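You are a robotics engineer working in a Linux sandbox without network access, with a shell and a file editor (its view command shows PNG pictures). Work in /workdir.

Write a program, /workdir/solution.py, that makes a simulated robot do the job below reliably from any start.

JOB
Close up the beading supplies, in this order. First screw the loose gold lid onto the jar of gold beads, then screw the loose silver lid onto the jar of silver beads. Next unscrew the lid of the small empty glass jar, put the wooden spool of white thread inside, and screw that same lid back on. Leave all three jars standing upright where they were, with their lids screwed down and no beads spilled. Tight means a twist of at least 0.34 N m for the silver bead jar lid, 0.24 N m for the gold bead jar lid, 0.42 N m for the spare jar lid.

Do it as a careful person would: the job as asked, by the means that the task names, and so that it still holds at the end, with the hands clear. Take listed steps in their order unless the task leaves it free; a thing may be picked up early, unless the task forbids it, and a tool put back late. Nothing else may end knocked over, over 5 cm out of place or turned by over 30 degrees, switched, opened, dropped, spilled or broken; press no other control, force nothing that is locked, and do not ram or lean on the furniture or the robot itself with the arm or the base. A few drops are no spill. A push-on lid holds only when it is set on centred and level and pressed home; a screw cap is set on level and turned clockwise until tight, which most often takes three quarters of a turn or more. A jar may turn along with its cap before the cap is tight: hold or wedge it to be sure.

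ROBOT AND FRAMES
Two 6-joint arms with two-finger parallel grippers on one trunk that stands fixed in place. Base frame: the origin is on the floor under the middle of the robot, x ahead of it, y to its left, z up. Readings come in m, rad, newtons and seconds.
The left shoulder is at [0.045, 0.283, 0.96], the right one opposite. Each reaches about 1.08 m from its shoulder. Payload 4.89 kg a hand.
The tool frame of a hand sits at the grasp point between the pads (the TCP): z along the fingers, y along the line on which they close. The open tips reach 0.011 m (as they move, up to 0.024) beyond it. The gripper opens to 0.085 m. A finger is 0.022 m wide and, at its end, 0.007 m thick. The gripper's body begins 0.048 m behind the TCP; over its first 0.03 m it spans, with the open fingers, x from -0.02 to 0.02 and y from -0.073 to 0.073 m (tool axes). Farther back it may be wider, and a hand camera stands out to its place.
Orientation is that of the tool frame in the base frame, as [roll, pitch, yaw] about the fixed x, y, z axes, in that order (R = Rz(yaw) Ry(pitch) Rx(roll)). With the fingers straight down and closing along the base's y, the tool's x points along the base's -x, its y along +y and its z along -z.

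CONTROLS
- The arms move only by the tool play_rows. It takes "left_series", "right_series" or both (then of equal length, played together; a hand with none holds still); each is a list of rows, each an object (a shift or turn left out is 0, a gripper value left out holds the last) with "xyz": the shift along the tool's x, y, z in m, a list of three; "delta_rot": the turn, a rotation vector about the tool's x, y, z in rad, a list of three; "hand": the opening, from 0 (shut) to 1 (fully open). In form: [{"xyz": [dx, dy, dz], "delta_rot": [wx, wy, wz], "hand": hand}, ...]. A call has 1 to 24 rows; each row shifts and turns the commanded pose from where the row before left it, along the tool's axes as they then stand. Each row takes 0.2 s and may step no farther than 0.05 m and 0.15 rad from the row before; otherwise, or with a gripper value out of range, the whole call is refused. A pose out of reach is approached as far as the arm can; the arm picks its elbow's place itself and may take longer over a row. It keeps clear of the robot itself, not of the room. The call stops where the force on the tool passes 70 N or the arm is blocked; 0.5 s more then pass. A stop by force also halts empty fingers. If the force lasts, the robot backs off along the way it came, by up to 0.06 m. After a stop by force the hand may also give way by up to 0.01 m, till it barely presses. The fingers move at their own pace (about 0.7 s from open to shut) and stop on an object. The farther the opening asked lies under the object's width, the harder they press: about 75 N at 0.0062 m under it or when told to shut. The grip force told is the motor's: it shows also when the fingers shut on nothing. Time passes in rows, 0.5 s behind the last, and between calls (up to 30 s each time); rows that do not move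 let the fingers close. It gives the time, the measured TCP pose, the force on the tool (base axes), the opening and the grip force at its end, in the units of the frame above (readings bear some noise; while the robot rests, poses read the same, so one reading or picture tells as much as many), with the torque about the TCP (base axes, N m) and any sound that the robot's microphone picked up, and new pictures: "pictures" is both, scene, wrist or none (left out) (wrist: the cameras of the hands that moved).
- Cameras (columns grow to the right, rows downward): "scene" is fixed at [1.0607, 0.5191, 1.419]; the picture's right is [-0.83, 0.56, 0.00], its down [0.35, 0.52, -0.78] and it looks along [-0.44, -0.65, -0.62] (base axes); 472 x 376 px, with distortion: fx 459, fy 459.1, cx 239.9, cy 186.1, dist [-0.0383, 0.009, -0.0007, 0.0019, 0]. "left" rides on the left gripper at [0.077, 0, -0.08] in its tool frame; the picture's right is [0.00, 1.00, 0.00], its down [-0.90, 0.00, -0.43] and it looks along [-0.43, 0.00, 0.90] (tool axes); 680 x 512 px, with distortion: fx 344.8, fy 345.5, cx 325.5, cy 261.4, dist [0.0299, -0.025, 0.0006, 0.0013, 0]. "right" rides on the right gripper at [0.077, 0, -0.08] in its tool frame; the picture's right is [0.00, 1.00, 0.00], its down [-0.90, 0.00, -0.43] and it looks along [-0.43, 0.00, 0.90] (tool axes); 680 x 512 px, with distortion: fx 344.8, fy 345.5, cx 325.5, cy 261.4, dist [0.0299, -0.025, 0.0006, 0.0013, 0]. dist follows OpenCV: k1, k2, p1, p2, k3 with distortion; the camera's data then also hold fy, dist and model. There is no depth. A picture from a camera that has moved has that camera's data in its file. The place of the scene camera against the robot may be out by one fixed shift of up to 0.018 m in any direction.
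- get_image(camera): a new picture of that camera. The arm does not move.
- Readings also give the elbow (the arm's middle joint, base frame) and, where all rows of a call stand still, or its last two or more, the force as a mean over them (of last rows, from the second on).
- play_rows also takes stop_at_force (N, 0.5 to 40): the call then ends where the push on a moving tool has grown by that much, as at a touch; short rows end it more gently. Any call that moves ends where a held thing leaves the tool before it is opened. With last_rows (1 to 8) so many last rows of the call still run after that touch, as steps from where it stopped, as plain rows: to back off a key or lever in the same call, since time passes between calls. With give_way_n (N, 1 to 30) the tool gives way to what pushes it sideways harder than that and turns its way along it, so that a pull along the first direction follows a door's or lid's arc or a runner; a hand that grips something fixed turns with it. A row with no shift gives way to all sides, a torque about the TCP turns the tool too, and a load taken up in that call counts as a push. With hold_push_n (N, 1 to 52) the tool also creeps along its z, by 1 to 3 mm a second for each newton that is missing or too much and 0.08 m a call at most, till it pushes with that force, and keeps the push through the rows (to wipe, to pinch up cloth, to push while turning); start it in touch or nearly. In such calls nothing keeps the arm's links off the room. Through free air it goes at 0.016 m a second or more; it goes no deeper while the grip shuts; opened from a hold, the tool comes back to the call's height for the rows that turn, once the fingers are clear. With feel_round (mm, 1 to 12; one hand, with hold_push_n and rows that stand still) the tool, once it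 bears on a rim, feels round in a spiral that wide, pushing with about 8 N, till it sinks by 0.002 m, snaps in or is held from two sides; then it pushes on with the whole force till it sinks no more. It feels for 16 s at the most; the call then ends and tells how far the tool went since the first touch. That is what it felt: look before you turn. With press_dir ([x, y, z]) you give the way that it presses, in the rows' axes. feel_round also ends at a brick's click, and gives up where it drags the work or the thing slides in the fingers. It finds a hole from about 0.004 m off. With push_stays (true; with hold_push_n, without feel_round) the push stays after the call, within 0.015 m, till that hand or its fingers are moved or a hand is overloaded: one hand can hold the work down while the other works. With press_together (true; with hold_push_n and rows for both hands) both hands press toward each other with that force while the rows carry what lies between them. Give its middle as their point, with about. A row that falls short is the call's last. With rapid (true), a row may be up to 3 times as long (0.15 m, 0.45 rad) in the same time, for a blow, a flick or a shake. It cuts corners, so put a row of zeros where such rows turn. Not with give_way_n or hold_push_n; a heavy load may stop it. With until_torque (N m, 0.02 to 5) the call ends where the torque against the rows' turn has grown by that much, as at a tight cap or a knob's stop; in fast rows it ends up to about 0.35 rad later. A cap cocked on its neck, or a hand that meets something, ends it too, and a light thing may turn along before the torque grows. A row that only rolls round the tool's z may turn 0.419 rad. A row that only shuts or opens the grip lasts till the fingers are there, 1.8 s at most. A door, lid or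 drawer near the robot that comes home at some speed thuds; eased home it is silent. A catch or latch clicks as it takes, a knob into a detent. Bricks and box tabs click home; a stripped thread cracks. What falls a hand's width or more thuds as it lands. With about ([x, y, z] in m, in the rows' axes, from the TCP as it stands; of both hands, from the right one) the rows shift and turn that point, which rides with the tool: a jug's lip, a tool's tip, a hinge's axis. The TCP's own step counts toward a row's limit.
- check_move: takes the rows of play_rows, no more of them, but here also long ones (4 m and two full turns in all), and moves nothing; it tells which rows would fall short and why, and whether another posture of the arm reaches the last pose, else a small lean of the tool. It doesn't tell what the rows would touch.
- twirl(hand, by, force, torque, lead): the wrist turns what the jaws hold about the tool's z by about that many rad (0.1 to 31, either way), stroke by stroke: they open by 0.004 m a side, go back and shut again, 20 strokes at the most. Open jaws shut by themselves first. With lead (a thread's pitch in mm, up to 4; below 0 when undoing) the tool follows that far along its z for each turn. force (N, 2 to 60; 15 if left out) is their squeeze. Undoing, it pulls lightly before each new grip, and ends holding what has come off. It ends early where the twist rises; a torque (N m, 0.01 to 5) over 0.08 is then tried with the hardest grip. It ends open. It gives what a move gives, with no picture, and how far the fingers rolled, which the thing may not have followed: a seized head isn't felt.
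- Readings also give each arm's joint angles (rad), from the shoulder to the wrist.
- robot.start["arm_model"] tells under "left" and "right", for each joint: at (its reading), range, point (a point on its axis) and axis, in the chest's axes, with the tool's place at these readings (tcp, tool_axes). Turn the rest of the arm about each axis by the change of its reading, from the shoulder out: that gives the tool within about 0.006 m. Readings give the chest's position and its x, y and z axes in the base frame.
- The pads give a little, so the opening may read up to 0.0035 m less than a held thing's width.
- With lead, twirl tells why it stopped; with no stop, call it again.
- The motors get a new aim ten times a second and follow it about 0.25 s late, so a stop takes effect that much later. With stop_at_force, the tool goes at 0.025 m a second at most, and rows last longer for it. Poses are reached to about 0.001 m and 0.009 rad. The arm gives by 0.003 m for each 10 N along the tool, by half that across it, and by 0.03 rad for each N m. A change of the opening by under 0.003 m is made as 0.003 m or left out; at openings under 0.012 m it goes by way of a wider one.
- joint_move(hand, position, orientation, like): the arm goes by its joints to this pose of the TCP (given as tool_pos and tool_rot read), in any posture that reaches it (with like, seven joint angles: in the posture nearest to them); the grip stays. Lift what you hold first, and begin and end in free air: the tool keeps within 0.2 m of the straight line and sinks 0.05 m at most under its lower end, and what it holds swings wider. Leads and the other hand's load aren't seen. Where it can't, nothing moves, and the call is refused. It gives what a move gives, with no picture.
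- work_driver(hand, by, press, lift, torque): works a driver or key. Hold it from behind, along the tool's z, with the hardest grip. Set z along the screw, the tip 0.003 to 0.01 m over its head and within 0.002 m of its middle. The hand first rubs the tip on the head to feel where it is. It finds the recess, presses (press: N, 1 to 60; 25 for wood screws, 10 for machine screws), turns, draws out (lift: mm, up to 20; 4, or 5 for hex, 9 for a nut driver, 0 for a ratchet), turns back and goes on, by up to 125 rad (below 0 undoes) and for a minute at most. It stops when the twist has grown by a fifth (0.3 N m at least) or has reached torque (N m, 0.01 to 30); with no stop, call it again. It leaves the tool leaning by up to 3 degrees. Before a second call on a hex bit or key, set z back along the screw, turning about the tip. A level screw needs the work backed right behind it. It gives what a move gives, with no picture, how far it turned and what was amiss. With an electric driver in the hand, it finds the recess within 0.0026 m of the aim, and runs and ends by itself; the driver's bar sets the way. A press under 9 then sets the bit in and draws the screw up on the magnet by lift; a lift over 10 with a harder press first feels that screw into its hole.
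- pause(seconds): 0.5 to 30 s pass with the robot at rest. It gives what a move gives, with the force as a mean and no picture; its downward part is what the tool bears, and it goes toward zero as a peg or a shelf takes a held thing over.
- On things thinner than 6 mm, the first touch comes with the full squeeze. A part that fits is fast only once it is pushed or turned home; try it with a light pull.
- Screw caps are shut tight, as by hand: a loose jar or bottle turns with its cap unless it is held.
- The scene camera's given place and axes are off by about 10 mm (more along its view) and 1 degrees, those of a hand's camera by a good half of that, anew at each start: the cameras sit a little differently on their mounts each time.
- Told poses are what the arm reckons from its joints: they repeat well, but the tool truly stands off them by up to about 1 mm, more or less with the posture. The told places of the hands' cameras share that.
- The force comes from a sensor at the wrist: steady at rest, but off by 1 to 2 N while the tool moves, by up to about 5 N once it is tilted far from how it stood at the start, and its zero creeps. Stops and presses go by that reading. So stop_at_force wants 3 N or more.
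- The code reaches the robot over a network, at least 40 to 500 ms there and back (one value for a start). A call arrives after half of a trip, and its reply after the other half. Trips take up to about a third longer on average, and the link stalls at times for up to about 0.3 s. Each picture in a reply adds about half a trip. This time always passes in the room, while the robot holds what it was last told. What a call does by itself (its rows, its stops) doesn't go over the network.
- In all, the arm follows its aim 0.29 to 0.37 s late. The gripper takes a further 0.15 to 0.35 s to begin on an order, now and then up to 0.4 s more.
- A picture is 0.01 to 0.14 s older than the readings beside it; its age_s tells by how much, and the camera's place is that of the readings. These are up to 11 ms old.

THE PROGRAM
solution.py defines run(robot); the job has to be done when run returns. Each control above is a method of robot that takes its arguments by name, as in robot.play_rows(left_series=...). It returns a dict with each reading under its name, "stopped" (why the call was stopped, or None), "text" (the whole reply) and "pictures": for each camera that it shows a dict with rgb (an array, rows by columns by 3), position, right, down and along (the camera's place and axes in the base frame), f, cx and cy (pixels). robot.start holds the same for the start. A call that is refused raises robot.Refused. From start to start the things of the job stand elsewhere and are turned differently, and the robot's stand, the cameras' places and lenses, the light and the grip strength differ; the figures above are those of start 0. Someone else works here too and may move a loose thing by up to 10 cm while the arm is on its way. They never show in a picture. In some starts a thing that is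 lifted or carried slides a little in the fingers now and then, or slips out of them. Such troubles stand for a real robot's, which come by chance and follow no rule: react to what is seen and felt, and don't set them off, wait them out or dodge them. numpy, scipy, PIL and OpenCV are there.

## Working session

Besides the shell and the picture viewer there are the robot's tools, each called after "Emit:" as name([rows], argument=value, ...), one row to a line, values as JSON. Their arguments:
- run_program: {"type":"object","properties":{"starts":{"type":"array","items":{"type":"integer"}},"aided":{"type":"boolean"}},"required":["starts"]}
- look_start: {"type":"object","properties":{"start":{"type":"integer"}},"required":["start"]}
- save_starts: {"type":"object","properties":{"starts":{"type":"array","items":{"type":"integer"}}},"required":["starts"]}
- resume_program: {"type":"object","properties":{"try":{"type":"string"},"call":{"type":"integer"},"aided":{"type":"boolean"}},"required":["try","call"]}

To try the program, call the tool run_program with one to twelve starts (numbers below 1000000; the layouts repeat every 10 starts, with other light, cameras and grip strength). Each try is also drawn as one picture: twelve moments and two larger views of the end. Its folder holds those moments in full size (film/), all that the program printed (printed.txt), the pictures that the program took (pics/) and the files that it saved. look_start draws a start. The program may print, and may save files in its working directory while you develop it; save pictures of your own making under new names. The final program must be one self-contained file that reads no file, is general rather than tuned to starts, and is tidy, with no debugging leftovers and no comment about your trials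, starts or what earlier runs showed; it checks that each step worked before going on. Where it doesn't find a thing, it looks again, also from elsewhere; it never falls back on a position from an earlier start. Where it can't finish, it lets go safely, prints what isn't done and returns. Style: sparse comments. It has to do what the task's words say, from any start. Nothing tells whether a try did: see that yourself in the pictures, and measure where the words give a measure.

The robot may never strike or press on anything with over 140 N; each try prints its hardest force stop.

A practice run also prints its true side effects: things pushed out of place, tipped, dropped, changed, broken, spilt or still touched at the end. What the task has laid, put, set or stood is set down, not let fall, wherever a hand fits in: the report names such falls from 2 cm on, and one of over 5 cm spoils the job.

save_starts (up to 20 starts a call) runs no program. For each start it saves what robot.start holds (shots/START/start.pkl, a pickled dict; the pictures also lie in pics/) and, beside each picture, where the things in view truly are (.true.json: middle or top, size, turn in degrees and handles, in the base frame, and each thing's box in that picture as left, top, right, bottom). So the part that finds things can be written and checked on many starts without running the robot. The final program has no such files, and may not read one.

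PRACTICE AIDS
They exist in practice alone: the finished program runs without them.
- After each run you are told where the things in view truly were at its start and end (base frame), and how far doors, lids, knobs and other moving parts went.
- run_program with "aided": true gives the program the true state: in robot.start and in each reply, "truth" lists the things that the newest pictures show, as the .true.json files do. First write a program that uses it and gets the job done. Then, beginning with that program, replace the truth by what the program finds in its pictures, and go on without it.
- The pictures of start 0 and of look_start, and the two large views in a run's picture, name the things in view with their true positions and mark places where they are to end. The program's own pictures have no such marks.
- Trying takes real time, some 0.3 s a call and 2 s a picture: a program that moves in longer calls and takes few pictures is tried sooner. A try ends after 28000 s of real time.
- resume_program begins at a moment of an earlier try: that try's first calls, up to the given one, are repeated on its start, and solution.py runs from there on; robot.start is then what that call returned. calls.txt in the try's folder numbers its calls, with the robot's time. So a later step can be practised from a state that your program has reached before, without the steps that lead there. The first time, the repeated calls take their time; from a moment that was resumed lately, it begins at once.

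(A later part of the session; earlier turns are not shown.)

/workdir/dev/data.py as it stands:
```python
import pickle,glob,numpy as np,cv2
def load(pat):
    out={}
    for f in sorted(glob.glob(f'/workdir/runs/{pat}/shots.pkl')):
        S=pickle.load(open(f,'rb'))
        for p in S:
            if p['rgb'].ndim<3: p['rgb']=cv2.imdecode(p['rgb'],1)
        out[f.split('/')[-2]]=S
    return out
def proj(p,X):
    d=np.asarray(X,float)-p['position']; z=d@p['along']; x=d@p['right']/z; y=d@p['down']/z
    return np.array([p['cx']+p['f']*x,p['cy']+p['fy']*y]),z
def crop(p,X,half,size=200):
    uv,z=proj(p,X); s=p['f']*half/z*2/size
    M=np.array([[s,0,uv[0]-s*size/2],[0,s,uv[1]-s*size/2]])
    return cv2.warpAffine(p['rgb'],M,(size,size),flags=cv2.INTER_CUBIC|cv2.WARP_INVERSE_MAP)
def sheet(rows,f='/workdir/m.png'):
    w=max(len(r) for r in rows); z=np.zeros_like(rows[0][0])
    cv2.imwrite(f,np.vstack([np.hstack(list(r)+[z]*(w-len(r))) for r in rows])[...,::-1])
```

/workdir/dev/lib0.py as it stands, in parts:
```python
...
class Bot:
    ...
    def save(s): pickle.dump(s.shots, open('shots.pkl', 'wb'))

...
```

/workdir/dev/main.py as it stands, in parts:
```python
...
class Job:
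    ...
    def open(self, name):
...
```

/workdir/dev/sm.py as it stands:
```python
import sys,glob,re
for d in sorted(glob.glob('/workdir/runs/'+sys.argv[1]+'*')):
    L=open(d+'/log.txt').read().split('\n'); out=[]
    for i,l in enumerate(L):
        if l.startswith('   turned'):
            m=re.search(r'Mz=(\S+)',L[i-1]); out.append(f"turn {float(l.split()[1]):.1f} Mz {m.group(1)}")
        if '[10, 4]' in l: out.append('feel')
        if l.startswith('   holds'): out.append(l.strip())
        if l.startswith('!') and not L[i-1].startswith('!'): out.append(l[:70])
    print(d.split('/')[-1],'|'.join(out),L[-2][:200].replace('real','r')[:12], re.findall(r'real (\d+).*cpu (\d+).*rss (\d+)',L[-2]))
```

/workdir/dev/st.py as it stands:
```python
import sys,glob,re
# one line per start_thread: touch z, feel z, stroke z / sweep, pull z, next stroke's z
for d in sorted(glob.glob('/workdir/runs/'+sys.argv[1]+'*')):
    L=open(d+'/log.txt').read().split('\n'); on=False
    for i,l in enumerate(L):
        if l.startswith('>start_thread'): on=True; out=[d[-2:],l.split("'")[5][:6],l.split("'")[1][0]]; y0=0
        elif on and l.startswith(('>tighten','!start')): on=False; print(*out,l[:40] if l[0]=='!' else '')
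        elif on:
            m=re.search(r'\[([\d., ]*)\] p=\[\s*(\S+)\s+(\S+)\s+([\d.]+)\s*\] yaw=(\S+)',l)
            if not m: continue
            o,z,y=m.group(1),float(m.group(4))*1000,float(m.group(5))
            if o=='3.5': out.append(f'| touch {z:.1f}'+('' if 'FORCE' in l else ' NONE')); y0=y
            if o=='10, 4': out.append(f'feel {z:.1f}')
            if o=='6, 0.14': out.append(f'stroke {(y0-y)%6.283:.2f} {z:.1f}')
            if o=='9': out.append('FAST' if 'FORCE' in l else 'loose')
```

Emit:
run_program(starts=[61,62,63,64,65,66,67,68,69,70], aided=true)

```text
start 61: the program ran to its end; ended at 1411 s after 620 calls; force stops 0; side effects: thread spool on the floor; picture: runs/012_start61/film.png
truly, at the start (base frame, m): gold bead jar middle [0.858, 0.019, 0.791], turned 137.0 degrees; silver bead jar middle [0.776, -0.171, 0.791], turned -156.0 degrees; spare jar middle [0.8, 0.203, 0.791], turned -90.0 degrees; thread spool middle [0.723, -0.021, 0.771], turned 102.0 degrees; glue stick middle [0.77, 0.323, 0.798], turned -90.0 degrees; spare jar lid middle [0.8, 0.203, 0.829], turned -90.0 degrees; silver bead jar lid middle [0.75, -0.297, 0.757], turned -90.0 degrees; gold bead jar lid middle [0.75, -0.097, 0.757], turned -90.0 degrees
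truly, at the end (base frame, m): gold bead jar middle [0.859, 0.019, 0.791], turned 137.0 degrees; silver bead jar middle [0.777, -0.17, 0.791], turned -157.0 degrees; spare jar middle [0.801, 0.202, 0.791], turned -91.0 degrees; thread spool middle [0.654, 0.148, 0.014], turned -20.0 degrees; glue stick middle [0.77, 0.323, 0.798], turned -90.0 degrees
truly, parts that move: red album page turns from 0 (shut) to 180 (open) degrees: 180.5 at the start, 180.5 to 180.5 on the way, 180.5 at the end; album cover turns from 0 (shut) to 180 (open) degrees: 180.5 at the start, 180.5 to 180.5 on the way, 180.5 at the end; embosser pressure plate turns from 0 (shut) to 105 (open) degrees: -0 at the start, -0 to -0 on the way, -0 at the end; embosser crank turns from 0 (shut) to 1800 (open) degrees: 0 at the start, 0 to 0 on the way, 0 at the end; embosser bed slides from 0 (shut) to 188 (open) mm: 0 at the start, 0 to 0 on the way, 0 at the end; striped album page turns from 0 (shut) to 180 (open) degrees: -0 at the start, -0 to -0 on the way, -0 at the end; olive album page turns from 0 (shut) to 180 (open) degrees: -0 at the start, -0 to -0 on the way, -0 at the end; brown album page turns from 0 (shut) to 180 (open) degrees: -0 at the start, -0 to -0 on the way, -0 at the end
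DROP silver lid 0.15
Looking again: the silver lid slipped out of the fingers.
Looking again: the jar of silver beads seems to have been moved.
Looking again: the spool is not where it was.
DROP spool 0.0
Looking again: the spool slipped out of the fingers.
Looking again: the spool is not where it was.
Looking again: the spool is not where it was.
Looking again: the spool is not where it was.
Looking again: the spool is not where it was.
Not done: put the spool in; screw the spare jar's lid back on; stand the spare jar where it was.

start 62: the program ran to its end; ended at 1199 s after 490 calls; force stops 0; side effects: none; picture: runs/012_start62/film.png
truly, at the start (base frame, m): gold bead jar middle [0.701, -0.047, 0.791], turned 55.0 degrees; silver bead jar middle [0.702, -0.493, 0.791], turned 173.0 degrees; spare jar middle [0.8, 0.083, 0.791], turned -90.0 degrees; thread spool middle [0.856, -0.048, 0.771], turned -75.0 degrees; silver bead jar lid middle [0.75, -0.417, 0.757], turned -90.0 degrees
truly, at the end (base frame, m): gold bead jar middle [0.7, -0.049, 0.791], turned 54.0 degrees; silver bead jar middle [0.702, -0.493, 0.791], turned 169.0 degrees; spare jar middle [0.8, 0.084, 0.791], turned -90.0 degrees; thread spool middle [0.819, -0.076, 0.764], turned -157.0 degrees; silver bead jar lid middle [0.702, -0.493, 0.829], turned 29.0 degrees
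truly, parts that move: red album page turns from 0 (shut) to 180 (open) degrees: 180.5 at the start, 180.5 to 180.5 on the way, 180.5 at the end; album cover turns from 0 (shut) to 180 (open) degrees: 180.5 at the start, 180.5 to 180.5 on the way, 180.5 at the end; striped album page turns from 0 (shut) to 180 (open) degrees: -0 at the start, -0 to -0 on the way, -0 at the end; olive album page turns from 0 (shut) to 180 (open) degrees: -0 at the start, -0 to -0 on the way, -0 at the end; brown album page turns from 0 (shut) to 180 (open) degrees: -0 at the start, -0 to -0 on the way, -0 at the end; embosser crank turns from 0 (shut) to 1800 (open) degrees: 0 at the start, 0 to 0 on the way, 0 at the end; top drawer pedestal drawer slides from 0 (shut) to 455 (open) mm: 0 at the start, 0 to 0 on the way, 0 at the end; embosser pressure plate turns from 0 (shut) to 105 (open) degrees: -0 at the start, -0 to -0 on the way, -0 at the end
DROP gold lid 0.0
Looking again: the gold lid slipped out of the fingers.
DROP spool 0.0
Looking again: the spool slipped out of the fingers.
Looking again: the fingers did not close on the spool.
Looking again: the fingers did not close on the spool.
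Looking again: the fingers did not close on the spool.
Looking again: the fingers did not close on the spool.
Looking again: the fingers did not close on the spool.
Not done: put the spool in; screw the spare jar's lid back on; stand the spare jar where it was.

start 63: the program ran to its end; ended at 1014 s after 452 calls; force stops 0; side effects: none; picture: runs/012_start63/film.png
truly, at the start (base frame, m): gold bead jar middle [0.828, -0.037, 0.791], turned 16.0 degrees; silver bead jar middle [0.749, 0.09, 0.791], turned 50.0 degrees; spare jar middle [0.8, 0.289, 0.791], turned -90.0 degrees; thread spool middle [0.854, 0.38, 0.771], turned 39.0 degrees; gold bead jar lid middle [0.75, -0.011, 0.757], turned -90.0 degrees; silver bead jar lid middle [0.75, -0.211, 0.757], turned -90.0 degrees; glue stick middle [0.77, 0.409, 0.798], turned -90.0 degrees; spare jar lid middle [0.8, 0.289, 0.829], turned -90.0 degrees
truly, at the end (base frame, m): gold bead jar middle [0.828, -0.037, 0.791], turned 15.0 degrees; silver bead jar middle [0.75, 0.088, 0.791], turned 48.0 degrees; spare jar middle [0.8, 0.289, 0.791], turned -90.0 degrees; thread spool middle [0.854, 0.326, 0.764], turned -46.0 degrees; glue stick middle [0.77, 0.409, 0.798], turned -90.0 degrees; colored pencil middle [0.785, 0.734, 0.753], turned -117.0 degrees
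truly, parts that move: red album page turns from 0 (shut) to 180 (open) degrees: 180.5 at the start, 180.5 to 180.5 on the way, 180.5 at the end; album cover turns from 0 (shut) to 180 (open) degrees: 180.5 at the start, 180.5 to 180.5 on the way, 180.5 at the end; embosser crank turns from 0 (shut) to 1800 (open) degrees: 0 at the start, 0 to 0 on the way, 0 at the end; embosser pressure plate turns from 0 (shut) to 105 (open) degrees: -0 at the start, -0 to -0 on the way, -0 at the end; embosser bed slides from 0 (shut) to 188 (open) mm: 0 at the start, 0 to 0 on the way, 0 at the end; striped album page turns from 0 (shut) to 180 (open) degrees: -0 at the start, -0 to -0 on the way, -0 at the end; olive album page turns from 0 (shut) to 180 (open) degrees: -0 at the start, -0 to -0 on the way, -0 at the end; brown album page turns from 0 (shut) to 180 (open) degrees: -0 at the start, -0 to -0 on the way, -0 at the end
DROP silver lid 0.37
Looking again: the silver lid slipped out of the fingers.
DROP spool 0.0
Looking again: the spool slipped out of the fingers.
Looking again: there is no way to bring the spool within reach.
Looking again: the fingers did not close on the spool.
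Looking again: the fingers did not close on the spool.
Looking again: the fingers did not close on the spool.
Looking again: the fingers did not close on the spool.
Not done: put the spool in; screw the spare jar's lid back on; stand the spare jar where it was.

start 64: the program ran to its end; ended at 1019 s after 447 calls; force stops 0; side effects: none; picture: runs/012_start64/film.png
truly, at the start (base frame, m): gold bead jar middle [0.859, 0.104, 0.791], turned -5.0 degrees; silver bead jar middle [0.845, -0.114, 0.791], turned 12.0 degrees; spare jar middle [0.8, 0.208, 0.791], turned -90.0 degrees; thread spool middle [0.897, 0.265, 0.771], turned -28.0 degrees; glue stick middle [0.77, 0.328, 0.798], turned -90.0 degrees; spare jar lid middle [0.8, 0.208, 0.829], turned -90.0 degrees
truly, at the end (base frame, m): gold bead jar middle [0.861, 0.103, 0.791], turned -7.0 degrees; silver bead jar middle [0.845, -0.115, 0.791], turned 11.0 degrees; spare jar middle [0.803, 0.208, 0.791], turned -90.0 degrees; thread spool middle [0.871, 0.359, 0.764], turned -33.0 degrees; glue stick middle [0.77, 0.328, 0.798], turned -90.0 degrees; spare jar lid middle [0.711, 0.241, 0.757], turned -105.0 degrees
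truly, parts that move: red album page turns from 0 (shut) to 180 (open) degrees: 180.5 at the start, 180.5 to 180.5 on the way, 180.5 at the end; album cover turns from 0 (shut) to 180 (open) degrees: 180.5 at the start, 180.5 to 180.5 on the way, 180.5 at the end; embosser pressure plate turns from 0 (shut) to 105 (open) degrees: -0 at the start, -0 to -0 on the way, -0 at the end; embosser bed slides from 0 (shut) to 188 (open) mm: 0 at the start, 0 to 0 on the way, 0 at the end; embosser crank turns from 0 (shut) to 1800 (open) degrees: 0 at the start, 0 to 0 on the way, 0 at the end; embosser roller turns from 0 (shut) to 360 (open) degrees: 0 at the start, 0 to 0 on the way, 0 at the end; olive album page turns from 0 (shut) to 180 (open) degrees: -0 at the start, -0 to -0 on the way, -0 at the end; striped album page turns from 0 (shut) to 180 (open) degrees: -0 at the start, -0 to -0 on the way, -0 at the end
DROP gold lid 0.0
Looking again: the gold lid slipped out of the fingers.
Looking again: the spool is not where it was.
DROP spool 0.0
Looking again: the spool slipped out of the fingers.
Looking again: the fingers did not close on the spool.
Looking again: the fingers did not close on the spool.
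Looking again: the fingers did not close on the spool.
Looking again: the fingers did not close on the spool.
Not done: put the spool in; screw the spare jar's lid back on; stand the spare jar where it was.

start 65: the program ran to its end; ended at 970 s after 405 calls; force stops 0; side effects: none; picture: runs/012_start65/film.png
truly, at the start (base frame, m): gold bead jar middle [0.734, 0.088, 0.791], turned 44.0 degrees; silver bead jar middle [0.793, -0.358, 0.791], turned 147.0 degrees; spare jar middle [0.8, 0.283, 0.791], turned -90.0 degrees; thread spool middle [0.859, 0.361, 0.771], turned 89.0 degrees; spare jar lid middle [0.8, 0.283, 0.829], turned -90.0 degrees; glue stick middle [0.77, 0.403, 0.798], turned -90.0 degrees; silver bead jar lid middle [0.75, -0.217, 0.757], turned -90.0 degrees; gold bead jar lid middle [0.75, -0.017, 0.757], turned -90.0 degrees
truly, at the end (base frame, m): gold bead jar middle [0.733, 0.088, 0.791], turned 44.0 degrees; silver bead jar middle [0.794, -0.357, 0.791], turned 140.0 degrees; spare jar middle [0.802, 0.289, 0.791], turned -95.0 degrees; thread spool middle [0.798, 0.283, 0.775], turned 85.0 degrees; glue stick middle [0.77, 0.403, 0.798], turned -90.0 degrees; silver bead jar lid middle [0.794, -0.357, 0.829], turned -3.0 degrees; spare jar lid middle [0.802, 0.289, 0.829], turned -81.0 degrees; colored pencil middle [0.785, 0.734, 0.753], turned -117.0 degrees
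truly, parts that move: red album page turns from 0 (shut) to 180 (open) degrees: 180.5 at the start, 180.5 to 180.5 on the way, 180.5 at the end; album cover turns from 0 (shut) to 180 (open) degrees: 180.5 at the start, 180.5 to 180.5 on the way, 180.5 at the end; embosser bed slides from 0 (shut) to 188 (open) mm: 0 at the start, 0 to 0 on the way, 0 at the end; embosser pressure plate turns from 0 (shut) to 105 (open) degrees: -0 at the start, -0 to -0 on the way, -0 at the end; striped album page turns from 0 (shut) to 180 (open) degrees: -0 at the start, -0 to -0 on the way, -0 at the end; olive album page turns from 0 (shut) to 180 (open) degrees: -0 at the start, -0 to -0 on the way, -0 at the end; brown album page turns from 0 (shut) to 180 (open) degrees: -0 at the start, -0 to -0 on the way, -0 at the end
DROP gold lid 0.62
Looking again: the gold lid slipped out of the fingers.
DROP spool 0.0
Looking again: the spool slipped out of the fingers.
All three jars are closed.

start 66: the program ran to its end; ended at 1005 s after 490 calls; force stops 0; side effects: none; picture: runs/012_start66/film.png
truly, at the start (base frame, m): gold bead jar middle [0.891, -0.199, 0.791], turned 161.0 degrees; silver bead jar middle [0.857, -0.4, 0.791], turned -14.0 degrees; spare jar middle [0.8, 0.018, 0.791], turned -90.0 degrees; thread spool middle [0.747, -0.095, 0.771], turned 125.0 degrees; silver bead jar lid middle [0.75, -0.482, 0.757], turned -90.0 degrees; glue stick middle [0.77, 0.138, 0.798], turned -90.0 degrees; spare jar lid middle [0.8, 0.018, 0.829], turned -90.0 degrees; gold bead jar lid middle [0.75, -0.282, 0.757], turned -90.0 degrees
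truly, at the end (base frame, m): gold bead jar middle [0.891, -0.2, 0.791], turned 162.0 degrees; silver bead jar middle [0.858, -0.4, 0.791], turned -14.0 degrees; spare jar middle [0.8, 0.018, 0.791], turned -89.0 degrees; thread spool middle [0.773, -0.076, 0.764], turned 135.0 degrees; silver bead jar lid middle [0.858, -0.4, 0.829], turned 28.0 degrees; colored pencil middle [0.785, 0.684, 0.753], turned -117.0 degrees; colored pencil middle [0.798, 0.75, 0.753], turned -103.0 degrees
truly, parts that move: red album page turns from 0 (shut) to 180 (open) degrees: 180.5 at the start, 180.5 to 180.5 on the way, 180.5 at the end; album cover turns from 0 (shut) to 180 (open) degrees: 180.5 at the start, 180.5 to 180.5 on the way, 180.5 at the end; striped album page turns from 0 (shut) to 180 (open) degrees: -0 at the start, -0 to -0 on the way, -0 at the end; olive album page turns from 0 (shut) to 180 (open) degrees: -0 at the start, -0 to -0 on the way, -0 at the end; brown album page turns from 0 (shut) to 180 (open) degrees: -0 at the start, -0 to -0 on the way, -0 at the end; embosser pressure plate turns from 0 (shut) to 105 (open) degrees: -0 at the start, -0 to -0 on the way, -0 at the end; embosser bed slides from 0 (shut) to 188 (open) mm: 0 at the start, 0 to 0 on the way, 0 at the end; embosser crank turns from 0 (shut) to 1800 (open) degrees: 0 at the start, 0 to 0 on the way, 0 at the end
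DROP silver lid 0.31
Looking again: the silver lid slipped out of the fingers.
DROP spool 0.0
Looking again: the spool slipped out of the fingers.
Looking again: the fingers did not close on the spool.
Looking again: the fingers did not close on the spool.
Looking again: the fingers did not close on the spool.
Looking again: the fingers did not close on the spool.
Looking again: the fingers did not close on the spool.
Not done: put the spool in; screw the spare jar's lid back on; stand the spare jar where it was.

start 67: the program ran to its end; ended at 912 s after 425 calls; force stops 0; side effects: none; picture: runs/012_start67/film.png
truly, at the start (base frame, m): gold bead jar middle [0.837, -0.115, 0.791], turned 42.0 degrees; silver bead jar middle [0.714, 0.076, 0.791], turned -165.0 degrees; spare jar middle [0.719, 0.25, 0.791], turned -90.0 degrees; thread spool middle [0.781, 0.22, 0.771], turned -120.0 degrees; spare jar lid middle [0.719, 0.25, 0.829], turned -90.0 degrees; glue stick middle [0.689, 0.37, 0.798], turned -90.0 degrees; gold bead jar lid middle [0.669, -0.05, 0.757], turned -90.0 degrees; silver bead jar lid middle [0.669, -0.25, 0.757], turned -90.0 degrees
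truly, at the end (base frame, m): gold bead jar middle [0.836, -0.118, 0.791], turned 43.0 degrees; silver bead jar middle [0.714, 0.073, 0.791], turned -165.0 degrees; spare jar middle [0.719, 0.251, 0.791], turned -88.0 degrees; thread spool middle [0.78, 0.24, 0.764], turned -45.0 degrees; glue stick middle [0.689, 0.37, 0.798], turned -90.0 degrees; spare jar lid middle [0.798, 0.32, 0.757], turned -158.0 degrees
truly, parts that move: hole punch lever turns from 0 (shut) to 22 (open) degrees: -0 at the start, -0 to -0 on the way, -0 at the end; red album page turns from 0 (shut) to 180 (open) degrees: 180.5 at the start, 180.5 to 180.5 on the way, 180.5 at the end; album cover turns from 0 (shut) to 180 (open) degrees: 180.5 at the start, 180.5 to 180.5 on the way, 180.5 at the end; striped album page turns from 0 (shut) to 180 (open) degrees: -0 at the start, -0 to -0 on the way, -0 at the end; olive album page turns from 0 (shut) to 180 (open) degrees: -0 at the start, -0 to -0 on the way, -0 at the end; embosser pressure plate turns from 0 (shut) to 105 (open) degrees: -0 at the start, -0 to -0 on the way, -0 at the end; embosser bed slides from 0 (shut) to 188 (open) mm: 0 at the start, 0 to 0 on the way, 0 at the end; embosser roller turns from 0 (shut) to 360 (open) degrees: 0 at the start, 0 to 0 on the way, 0 at the end
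DROP silver lid 0.1
Looking again: the silver lid slipped out of the fingers.
DROP spool 0.4
Looking again: the spool slipped out of the fingers.
Looking again: the fingers did not close on the spool.
Looking again: there is no way to bring the spool within reach.
Looking again: there is no way to bring the spool within reach.
Looking again: there is no way to bring the spool within reach.
Looking again: there is no way to bring the spool within reach.
Not done: put the spool in; screw the spare jar's lid back on; stand the spare jar where it was.

start 68: the program ran to its end; ended at 455 s after 237 calls; force stops 0; side effects: none; picture: runs/012_start68/film.png
truly, at the start (base frame, m): gold bead jar middle [0.883, -0.01, 0.791], turned 131.0 degrees; silver bead jar middle [0.774, -0.02, 0.791], turned 162.0 degrees; spare jar middle [0.8, 0.183, 0.791], turned -90.0 degrees; thread spool middle [0.696, 0.274, 0.771], turned -154.0 degrees; glue stick middle [0.77, 0.303, 0.798], turned -90.0 degrees; spare jar lid middle [0.8, 0.183, 0.829], turned -90.0 degrees; gold bead jar lid middle [0.75, -0.117, 0.757], turned -90.0 degrees; silver bead jar lid middle [0.75, -0.317, 0.757], turned -90.0 degrees
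truly, at the end (base frame, m): gold bead jar middle [0.777, 0.082, 0.791], turned 131.0 degrees; silver bead jar middle [0.774, -0.02, 0.791], turned 162.0 degrees; spare jar middle [0.8, 0.183, 0.791], turned -90.0 degrees; thread spool middle [0.696, 0.274, 0.771], turned -154.0 degrees; glue stick middle [0.77, 0.303, 0.798], turned -90.0 degrees; silver bead jar lid middle [0.75, -0.317, 0.757], turned -90.0 degrees; colored pencil middle [0.785, 0.734, 0.753], turned -117.0 degrees
truly, parts that move: red album page turns from 0 (shut) to 180 (open) degrees: 180.5 at the start, 180.5 to 180.5 on the way, 180.5 at the end; album cover turns from 0 (shut) to 180 (open) degrees: 180.5 at the start, 180.5 to 180.5 on the way, 180.5 at the end; embosser crank turns from 0 (shut) to 1800 (open) degrees: 0 at the start, 0 to 0 on the way, 0 at the end; embosser pressure plate turns from 0 (shut) to 105 (open) degrees: -0 at the start, -0 to -0 on the way, -0 at the end; embosser bed slides from 0 (shut) to 188 (open) mm: 0 at the start, 0 to 0 on the way, 0 at the end; striped album page turns from 0 (shut) to 180 (open) degrees: -0 at the start, -0 to -0 on the way, -0 at the end; olive album page turns from 0 (shut) to 180 (open) degrees: -0 at the start, -0 to -0 on the way, -0 at the end; brown album page turns from 0 (shut) to 180 (open) degrees: -0 at the start, -0 to -0 on the way, -0 at the end
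DROP gold lid 0.75
Looking again: the gold lid slipped out of the fingers.
Looking again: the gold lid is not where it was.
Looking again: the gold lid is not where it was.
Looking again: the gold lid is not where it was.
Looking again: the gold lid is not where it was.
Looking again: the gold lid is not where it was.
Not done: screw the gold lid on; stand the jar of gold beads where it was; screw the silver lid on; stand the jar of silver beads where it was; unscrew the spare jar; put the spool in; screw the spare jar's lid back on; stand the spare jar where it was.

start 69: the program ran to its end; ended at 904 s after 401 calls; force stops 0; side effects: none; picture: runs/012_start69/film.png
truly, at the start (base frame, m): gold bead jar middle [0.672, -0.086, 0.791], turned -32.0 degrees; silver bead jar middle [0.833, -0.122, 0.791], turned -20.0 degrees; spare jar middle [0.75, 0.306, 0.791], turned -90.0 degrees; thread spool middle [0.682, 0.102, 0.771], turned 138.0 degrees; silver bead jar lid middle [0.7, -0.194, 0.757], turned -90.0 degrees; spare jar lid middle [0.75, 0.306, 0.829], turned -90.0 degrees; glue stick middle [0.72, 0.426, 0.798], turned -90.0 degrees; gold bead jar lid middle [0.7, 0.006, 0.757], turned -90.0 degrees
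truly, at the end (base frame, m): gold bead jar middle [0.673, -0.086, 0.791], turned -32.0 degrees; silver bead jar middle [0.832, -0.123, 0.791], turned -21.0 degrees; spare jar middle [0.75, 0.307, 0.791], turned -89.0 degrees; thread spool middle [0.666, 0.06, 0.764], turned 11.0 degrees; glue stick middle [0.72, 0.426, 0.798], turned -90.0 degrees; spare jar lid middle [0.714, 0.261, 0.757], turned 30.0 degrees
truly, parts that move: hole punch lever turns from 0 (shut) to 22 (open) degrees: -0 at the start, -0 to -0 on the way, -0 at the end; red album page turns from 0 (shut) to 180 (open) degrees: 180.5 at the start, 180.5 to 180.5 on the way, 180.5 at the end; album cover turns from 0 (shut) to 180 (open) degrees: 180.5 at the start, 180.5 to 180.5 on the way, 180.5 at the end; striped album page turns from 0 (shut) to 180 (open) degrees: -0 at the start, -0 to -0 on the way, -0 at the end; embosser crank turns from 0 (shut) to 1800 (open) degrees: 0 at the start, 0 to 0 on the way, 0 at the end; embosser pressure plate turns from 0 (shut) to 105 (open) degrees: -0 at the start, -0 to -0 on the way, -0 at the end; embosser bed slides from 0 (shut) to 188 (open) mm: 0 at the start, 0 to 0 on the way, 0 at the end; olive album page turns from 0 (shut) to 180 (open) degrees: -0 at the start, -0 to -0 on the way, -0 at the end
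DROP spare jar's lid 0.27
Looking again: the spare jar's lid slipped out of the fingers.
DROP spool 0.28
Looking again: the spool slipped out of the fingers.
Looking again: the spool is not where it was.
Looking again: the spool is not where it was.
Looking again: the spool is not where it was.
Looking again: the spool slipped out of the fingers.
Looking again: the fingers did not close on the spool.
Not done: put the spool in; screw the spare jar's lid back on; stand the spare jar where it was.

start 70: the program ran to its end; ended at 1075 s after 468 calls; force stops 0; side effects: none; picture: runs/012_start70/film.png
truly, at the start (base frame, m): gold bead jar middle [0.706, -0.158, 0.791], turned 86.0 degrees; silver bead jar middle [0.887, -0.289, 0.791], turned -68.0 degrees; spare jar middle [0.8, 0.218, 0.791], turned -90.0 degrees; thread spool middle [0.72, 0.099, 0.771], turned 18.0 degrees; spare jar lid middle [0.8, 0.218, 0.829], turned -90.0 degrees; silver bead jar lid middle [0.75, -0.282, 0.757], turned -90.0 degrees; glue stick middle [0.77, 0.338, 0.798], turned -90.0 degrees; gold bead jar lid middle [0.75, -0.082, 0.757], turned -90.0 degrees
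truly, at the end (base frame, m): gold bead jar middle [0.706, -0.157, 0.791], turned 86.0 degrees; silver bead jar middle [0.886, -0.289, 0.791], turned -68.0 degrees; spare jar middle [0.8, 0.217, 0.791], turned -91.0 degrees; thread spool middle [0.72, 0.142, 0.764], turned 12.0 degrees; glue stick middle [0.77, 0.338, 0.798], turned -90.0 degrees; gold bead jar lid middle [0.706, -0.157, 0.829], turned 7.0 degrees
truly, parts that move: red album page turns from 0 (shut) to 180 (open) degrees: 180.5 at the start, 180.5 to 180.5 on the way, 180.5 at the end; album cover turns from 0 (shut) to 180 (open) degrees: 180.5 at the start, 180.5 to 180.5 on the way, 180.5 at the end; embosser crank turns from 0 (shut) to 1800 (open) degrees: 0 at the start, 0 to 0 on the way, 0 at the end; embosser pressure plate turns from 0 (shut) to 105 (open) degrees: -0 at the start, -0 to -0 on the way, -0 at the end; embosser bed slides from 0 (shut) to 188 (open) mm: 0 at the start, 0 to 0 on the way, 0 at the end; striped album page turns from 0 (shut) to 180 (open) degrees: -0 at the start, -0 to -0 on the way, -0 at the end; olive album page turns from 0 (shut) to 180 (open) degrees: -0 at the start, -0 to -0 on the way, -0 at the end; brown album page turns from 0 (shut) to 180 (open) degrees: -0 at the start, -0 to -0 on the way, -0 at the end
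DROP gold lid 0.0
Looking again: the gold lid slipped out of the fingers.
DROP spool 0.0
Looking again: the spool slipped out of the fingers.
Looking again: the fingers did not close on the spool.
Looking again: the fingers did not close on the spool.
Looking again: the fingers did not close on the spool.
Looking again: the fingers did not close on the spool.
Looking again: the fingers did not close on the spool.
Not done: put the spool in; screw the spare jar's lid back on; stand the spare jar where it was.
```

```bash
cd /workdir/dev; python3 sm.py 012 | cut -c1-330; cd ../runs/012_start70; sed -n '/^DROP spool/,$p' log.txt | grep -v "play[0-9]* \[\] .*w=0.085" | head -60 | cut -c1-250
```

```text
012_start61 turn 4.3 Mz 0.42|!start_thread the silver lid slipped out of the fingers|!sight the jar of silver beads seems to have been moved|turn 4.3 Mz 0.6|!sight the spool is not where it was|!stow_spool the spool slipped out of the fingers|holds False|!sight the spool is not where it was|holds False|!sight the spool is not wh
012_start62 !start_thread the gold lid slipped out of the fingers|turn 4.3 Mz 0.42|turn 4.3 Mz 0.59|!stow_spool the spool slipped out of the fingers|holds False|!take the fingers did not close on the spool|holds False|!take the fingers did not close on the spool|holds False|!take the fingers did not close on the spool|holds Fals
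012_start63 turn 4.4 Mz 0.42|!start_thread the silver lid slipped out of the fingers|turn 4.3 Mz 0.61|!stow_spool the spool slipped out of the fingers|holds False|!bring there is no way to bring the spool within reach|holds False|!take the fingers did not close on the spool|holds False|!take the fingers did not close on the spoo
012_start64 !start_thread the gold lid slipped out of the fingers|turn 4.4 Mz 0.46|turn 4.3 Mz 0.6|!sight the spool is not where it was|!stow_spool the spool slipped out of the fingers|holds False|!take the fingers did not close on the spool|holds False|!take the fingers did not close on the spool|holds False|!take the fingers d
012_start65 !start_thread the gold lid slipped out of the fingers|turn 4.3 Mz 0.41|turn 4.3 Mz 0.58|!stow_spool the spool slipped out of the fingers|holds False|holds True|turn 4.3 Mz 0.76 calls 405 ti [('1734', '61', '310868')]
012_start66 turn 4.4 Mz 0.4|!start_thread the silver lid slipped out of the fingers|turn 4.3 Mz 0.56|!stow_spool the spool slipped out of the fingers|holds False|!take the fingers did not close on the spool|holds False|!take the fingers did not close on the spool|holds False|!take the fingers did not close on the spool|holds Fal
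012_start67 turn 4.3 Mz 0.43|!start_thread the silver lid slipped out of the fingers|turn 4.3 Mz 0.62|!stow_spool the spool slipped out of the fingers|holds False|!take the fingers did not close on the spool|holds False|!bring there is no way to bring the spool within reach|holds False|!bring there is no way to bring the spool w
012_start68 !start_thread the gold lid slipped out of the fingers|!sight the gold lid is not where it was|!sight the gold lid is not where it was|!sight the gold lid is not where it was|!sight the gold lid is not where it was|!sight the gold lid is not where it was calls 237 ti [('709', '51', '322192')]
012_start69 turn 4.3 Mz 0.4|turn 4.3 Mz 0.6|!open the spare jar's lid slipped out of the fingers|!stow_spool the spool slipped out of the fingers|holds False|!sight the spool is not where it was|holds False|!sight the spool is not where it was|holds False|!sight the spool is not where it was|holds False|!carry the spool slipped 
012_start70 !start_thread the gold lid slipped out of the fingers|turn 4.3 Mz 0.45|turn 4.3 Mz 0.6|!stow_spool the spool slipped out of the fingers|holds False|!take the fingers did not close on the spool|holds False|!take the fingers did not close on the spool|holds False|!take the fingers did not close on the spool|holds False
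DROP spool 0.0
   #295 676s/1170 l play4 [] p=[0.7375 0.0652 0.9263] yaw=0.01 F=[-0.5, 0.3, 0.2] Mz=-0.01 w=0.0384  ['heard: thud']
   #296 image 53 scene
TRUTH {'thread spool': ([0.712, 0.141, 0.764], 12.0, 90), 'spare jar lid': ([0.86, 0.141, 0.757], -141.0, 0), 'silver bead jar lid': ([0.886, -0.289, 0.829], 21.0, 0), 'gold bead jar lid': ([0.706, -0.157, 0.829], 7.0, 0), 'ink pad lid': ([1.125, -0.
   #297 678s/1173 l play3 [] p=[0.7375 0.0653 0.9263] yaw=0.01 F=[-0.8, 0.6, 0.1] Mz=-0.01 w=0.0224  
!stow_spool the spool slipped out of the fingers
>withdraw []
   #298 680s/1174 l play3 [] p=[0.7375 0.0653 0.9263] yaw=0.01 F=[-0.3, 0.6, 0.3] Mz=-0.01 w=0.0384  
   #299 682s/1175 l play2 [] p=[0.7212 0.0988 0.8915] yaw=-0.00 F=[-0.1, -0.1, -0.2] Mz=0.0 w=0.0384  
   #300 685s/1178 l play12 [] p=[0.5583 0.5201 1.0506] yaw=0.00 F=[0.0, -0.3, -0.9] Mz=0.0 w=0.0384  
>survey []
   #301 687s/1179 l play5 [] p=[0.7359 0.5592 1.0294] yaw=-0.00 F=[-0.6, -0.1, 0.2] Mz=-0.02 w=0.0848  
   #302 image 54 left
   #303 689s/1182 l play4 [] p=[0.7347 0.3997 1.0292] yaw=-0.00 F=[-0.5, 0.3, 0.0] Mz=0.0 w=0.0848  
   #304 image 55 left
   #305 692s/1186 l play4 [] p=[0.7352 0.2407 1.0305] yaw=0.01 F=[-0.4, 0.3, -0.3] Mz=-0.02 w=0.0848  
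   #306 image 56 left
   #307 694s/1189 l play5 [] p=[0.7341 0.0798 1.0307] yaw=-0.00 F=[-0.5, -0.1, -0.3] Mz=0.0 w=0.0848  
   #308 image 57 left
   #309 698s/1195 l play12 [] p=[0.5612 0.521  1.0478] yaw=-0.00 F=[-0.2, -0.2, -0.1] Mz=-0.03 w=0.0848  
   #311 image 58 right
   #313 image 59 right
   #315 image 60 right
   #317 image 61 right
>locate []
   {'jar of gold beads': [0.7061, -0.1553], 'jar of silver beads': [0.8849, -0.2864], 'spare jar': [0.7998, 0.2179], 'spool': [0.7112, 0.1412], 'glue stick': [0.7697, 0.3392], "spare jar's lid": [0.8604, 0.1418]} 0.7495999999999999
>stow_spool []
>holds_spool ['spare jar']
   #319 732s/1259 l play12 [] p=[0.8771 0.2182 0.8994] yaw=-0.00 F=[-0.7, 0.2, -0.4] Mz=-0.01 w=0.0848  
   #320 image 62 left
   #321 736s/1264 l play12 [] p=[0.5582 0.5189 1.0494] yaw=0.00 F=[0.1, -0.3, 0.1] Mz=0.0 w=0.0848  
   holds False
>turn_over ['spool']
>bring ['spool', '', '']
>carry ['spool', '', 'left']
>take ['left', 'spool', '']
   #322 740s/1269 l play11 [] p=[0.7117 0.141  0.8906] yaw=-1.37 F=[-0.1, 0.0, -1.0] Mz=0.0 w=0.0409  
>sight ['left', 'spool']
   #323 image 63 left
   [0.7112 0.1392] [('thread spool', ([0.712, 0.141, 0.764], 12.0, 90))]
   #324 744s/1277 l play8 [7] p=[0.7112 0.1395 0.8154] yaw=-1.37 F=[-0.5, 0.6, -0.3] Mz=0.0 w=0.0409  
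>sight ['left', 'spool']
   #325 image 64 left
   [0.7152 0.1392] [('thread spool', ([0.712, 0.141, 0.764], 12.0, 90))]
   #326 748s/1284 l play4 [7] p=[0.7151 0.1395 0.7769] yaw=-1.37 F=[-0.3, 0.8, 0.2] Mz=0.01 w=0.0409  
   #327 750s/1287 l play3 [] p=[0.7152 0.1393 0.7767] yaw=-1.37 F=[-0.6, 0.7, -0.2] Mz=0.01 w=0.0168  
!take the fingers did not close on the spool
!carry the fingers did not close on the spool
!bring the fingers did not close on the spool
!turn_over the fingers did not close on the spool
!stow_spool the fingers did not close on the spool
>withdraw []
   #328 752s/1289 l play3 [] p=[0.7152 0.1393 0.7767] yaw=-1.37 F=[-0.7, 0.7, -0.1] Mz=0.02 w=0.0328  
   #329 754s/1291 l play5 [] p=[0.7146 0.1386 0.8909] yaw=-1.37 F=[-0.2, 0.1, -0.7] Mz=-0.02 w=0.0328  
   #330 757s/1294 l play12 [] p=[0.5619 0.5201 1.0514] yaw=-0.00 F=[-0.3, -0.3, -0.8] Mz=-0.01 w=0.0328  
>survey []
   #332 image 65 left
   #334 image 66 left
   #336 image 67 left
   #338 image 68 left
```

```bash
cd /workdir/dev; python3 st.py 012 | cut -c1-200; cat h.py
```

```text
61 gold l r | touch 857.5 stroke 1.41 848.3 FAST 
61 silver r !start_thread the silver lid slipped out
61 silver r | touch 849.4 stroke 1.07 848.8 FAST 
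62 gold l r !start_thread the gold lid slipped out o
62 gold l r | touch 849.5 stroke 1.39 848.4 FAST 
62 silver r | touch 848.8 stroke 1.39 848.0 FAST 
63 gold l r | touch 858.2 stroke 1.00 848.8 FAST 
63 silver r !start_thread the silver lid slipped out
63 silver r | touch 857.9 stroke 1.40 848.4 FAST 
64 gold l l !start_thread the gold lid slipped out o
64 gold l l | touch 850.1 stroke 1.40 849.0 FAST 
64 silver r | touch 849.6 stroke 1.40 848.9 FAST 
65 gold l r !start_thread the gold lid slipped out o
65 gold l l | touch 849.8 stroke 1.39 848.7 FAST 
65 silver r | touch 849.3 stroke 1.06 848.6 FAST 
65 s lid" l | touch 849.5 stroke 1.21 848.8 FAST 
66 gold l r | touch 849.0 stroke 1.10 848.1 FAST 
66 silver r !start_thread the silver lid slipped out
66 silver r | touch 849.6 stroke 1.39 848.8 FAST 
67 gold l r | touch 848.9 stroke 1.23 848.2 FAST 
67 silver r !start_thread the silver lid slipped out
67 silver r | touch 849.2 stroke 1.40 848.4 FAST 
68 gold l r !start_thread the gold lid slipped out o
69 gold l l | touch 859.0 stroke 1.39 849.5 FAST 
69 silver r | touch 850.1 stroke 1.40 849.1 FAST 
70 gold l l !start_thread the gold lid slipped out o
70 gold l l | touch 848.8 stroke 1.38 847.8 FAST 
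70 silver r | touch 849.1 stroke 1.40 848.2 FAST 
import glob,types,sys,pickle,numpy as np
src=''.join(open(f).read() for f in sorted(glob.glob('/workdir/dev/src/*.py')))
open('/workdir/dev/main.py','w').write(src)
from main import *
from data import load,crop,sheet,proj
np.set_printoptions(precision=4, suppress=True, linewidth=200)
def mk():
    return {'gold bead jar':Thing('gold jar',OPEN_JAR,'gold',True),'silver bead jar':Thing('silver jar',OPEN_JAR,'silver',True),
    'spare jar':Thing('spare jar',CAPPED_JAR,'gold'),'gold bead jar lid':Thing('gold lid',LID,'gold'),'silver bead jar lid':Thing('silver lid',LID,'silver'),
    'thread spool':Thing('spool',SPOOL,'wood'),'glue stick':Thing('glue',GLUE_STICK,'purple')}
```

```bash
cd /workdir/dev; cat data.py; grep -h "WIDTH" ../runs/010*/log.txt; python3 - <<'E'
from h import *
S=pickle.load(open('../runs/012_start70/shots.pkl','rb'))
ims=[]
for i in (63,64,74,75):
    p=S[i]; im=cv2.imdecode(p['rgb'],1); t=p['truth']['thread spool']; print(i,p['tag'],t)
    ims.append(im)
from PIL import Image
Image.fromarray(np.vstack([np.hstack(ims[:2]),np.hstack(ims[2:])])).save('/workdir/m.png')
E
```

```text
import pickle,glob,numpy as np,cv2
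def load(pat):
    out={}
    for f in sorted(glob.glob(f'/workdir/runs/{pat}/shots.pkl')):
        S=pickle.load(open(f,'rb'))
        for p in S:
            if p['rgb'].ndim<3: p['rgb']=cv2.imdecode(p['rgb'],1)
        out[f.split('/')[-2]]=S
    return out
def proj(p,X):
    d=np.asarray(X,float)-p['position']; z=d@p['along']; x=d@p['right']/z; y=d@p['down']/z
    return np.array([p['cx']+p['f']*x,p['cy']+p['fy']*y]),z
def crop(p,X,half,size=200):
    uv,z=proj(p,X); s=p['f']*half/z*2/size
    M=np.array([[s,0,uv[0]-s*size/2],[0,s,uv[1]-s*size/2]])
    return cv2.warpAffine(p['rgb'],M,(size,size),flags=cv2.INTER_CUBIC|cv2.WARP_INVERSE_MAP)
def sheet(rows,f='/workdir/m.png'):
    w=max(len(r) for r in rows); z=np.zeros_like(rows[0][0])
    cv2.imwrite(f,np.vstack([np.hstack(list(r)+[z]*(w-len(r))) for r in rows])[...,::-1])
WIDTH 0.0204
WIDTH 0.0199
WIDTH 0.0266
63 sight:spool {'name': 'thread spool', 'centre': [0.712, 0.141, 0.764], 'size': [0.028, 0.028, 0.043], 'yaw': 12.0, 'tilt': 90, 'foot_top_z': [0.748, 0.78]}
64 sight:spool {'name': 'thread spool', 'centre': [0.712, 0.141, 0.764], 'size': [0.028, 0.028, 0.043], 'yaw': 12.0, 'tilt': 90, 'foot_top_z': [0.748, 0.78]}
74 sight:spool {'name': 'thread spool', 'centre': [0.715, 0.141, 0.764], 'size': [0.028, 0.028, 0.043], 'yaw': 11.0, 'tilt': 90, 'foot_top_z': [0.745, 0.783]}
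75 sight:spool {'name': 'thread spool', 'centre': [0.715, 0.141, 0.764], 'size': [0.028, 0.028, 0.043], 'yaw': 11.0, 'tilt': 90, 'foot_top_z': [0.745, 0.783]}
```

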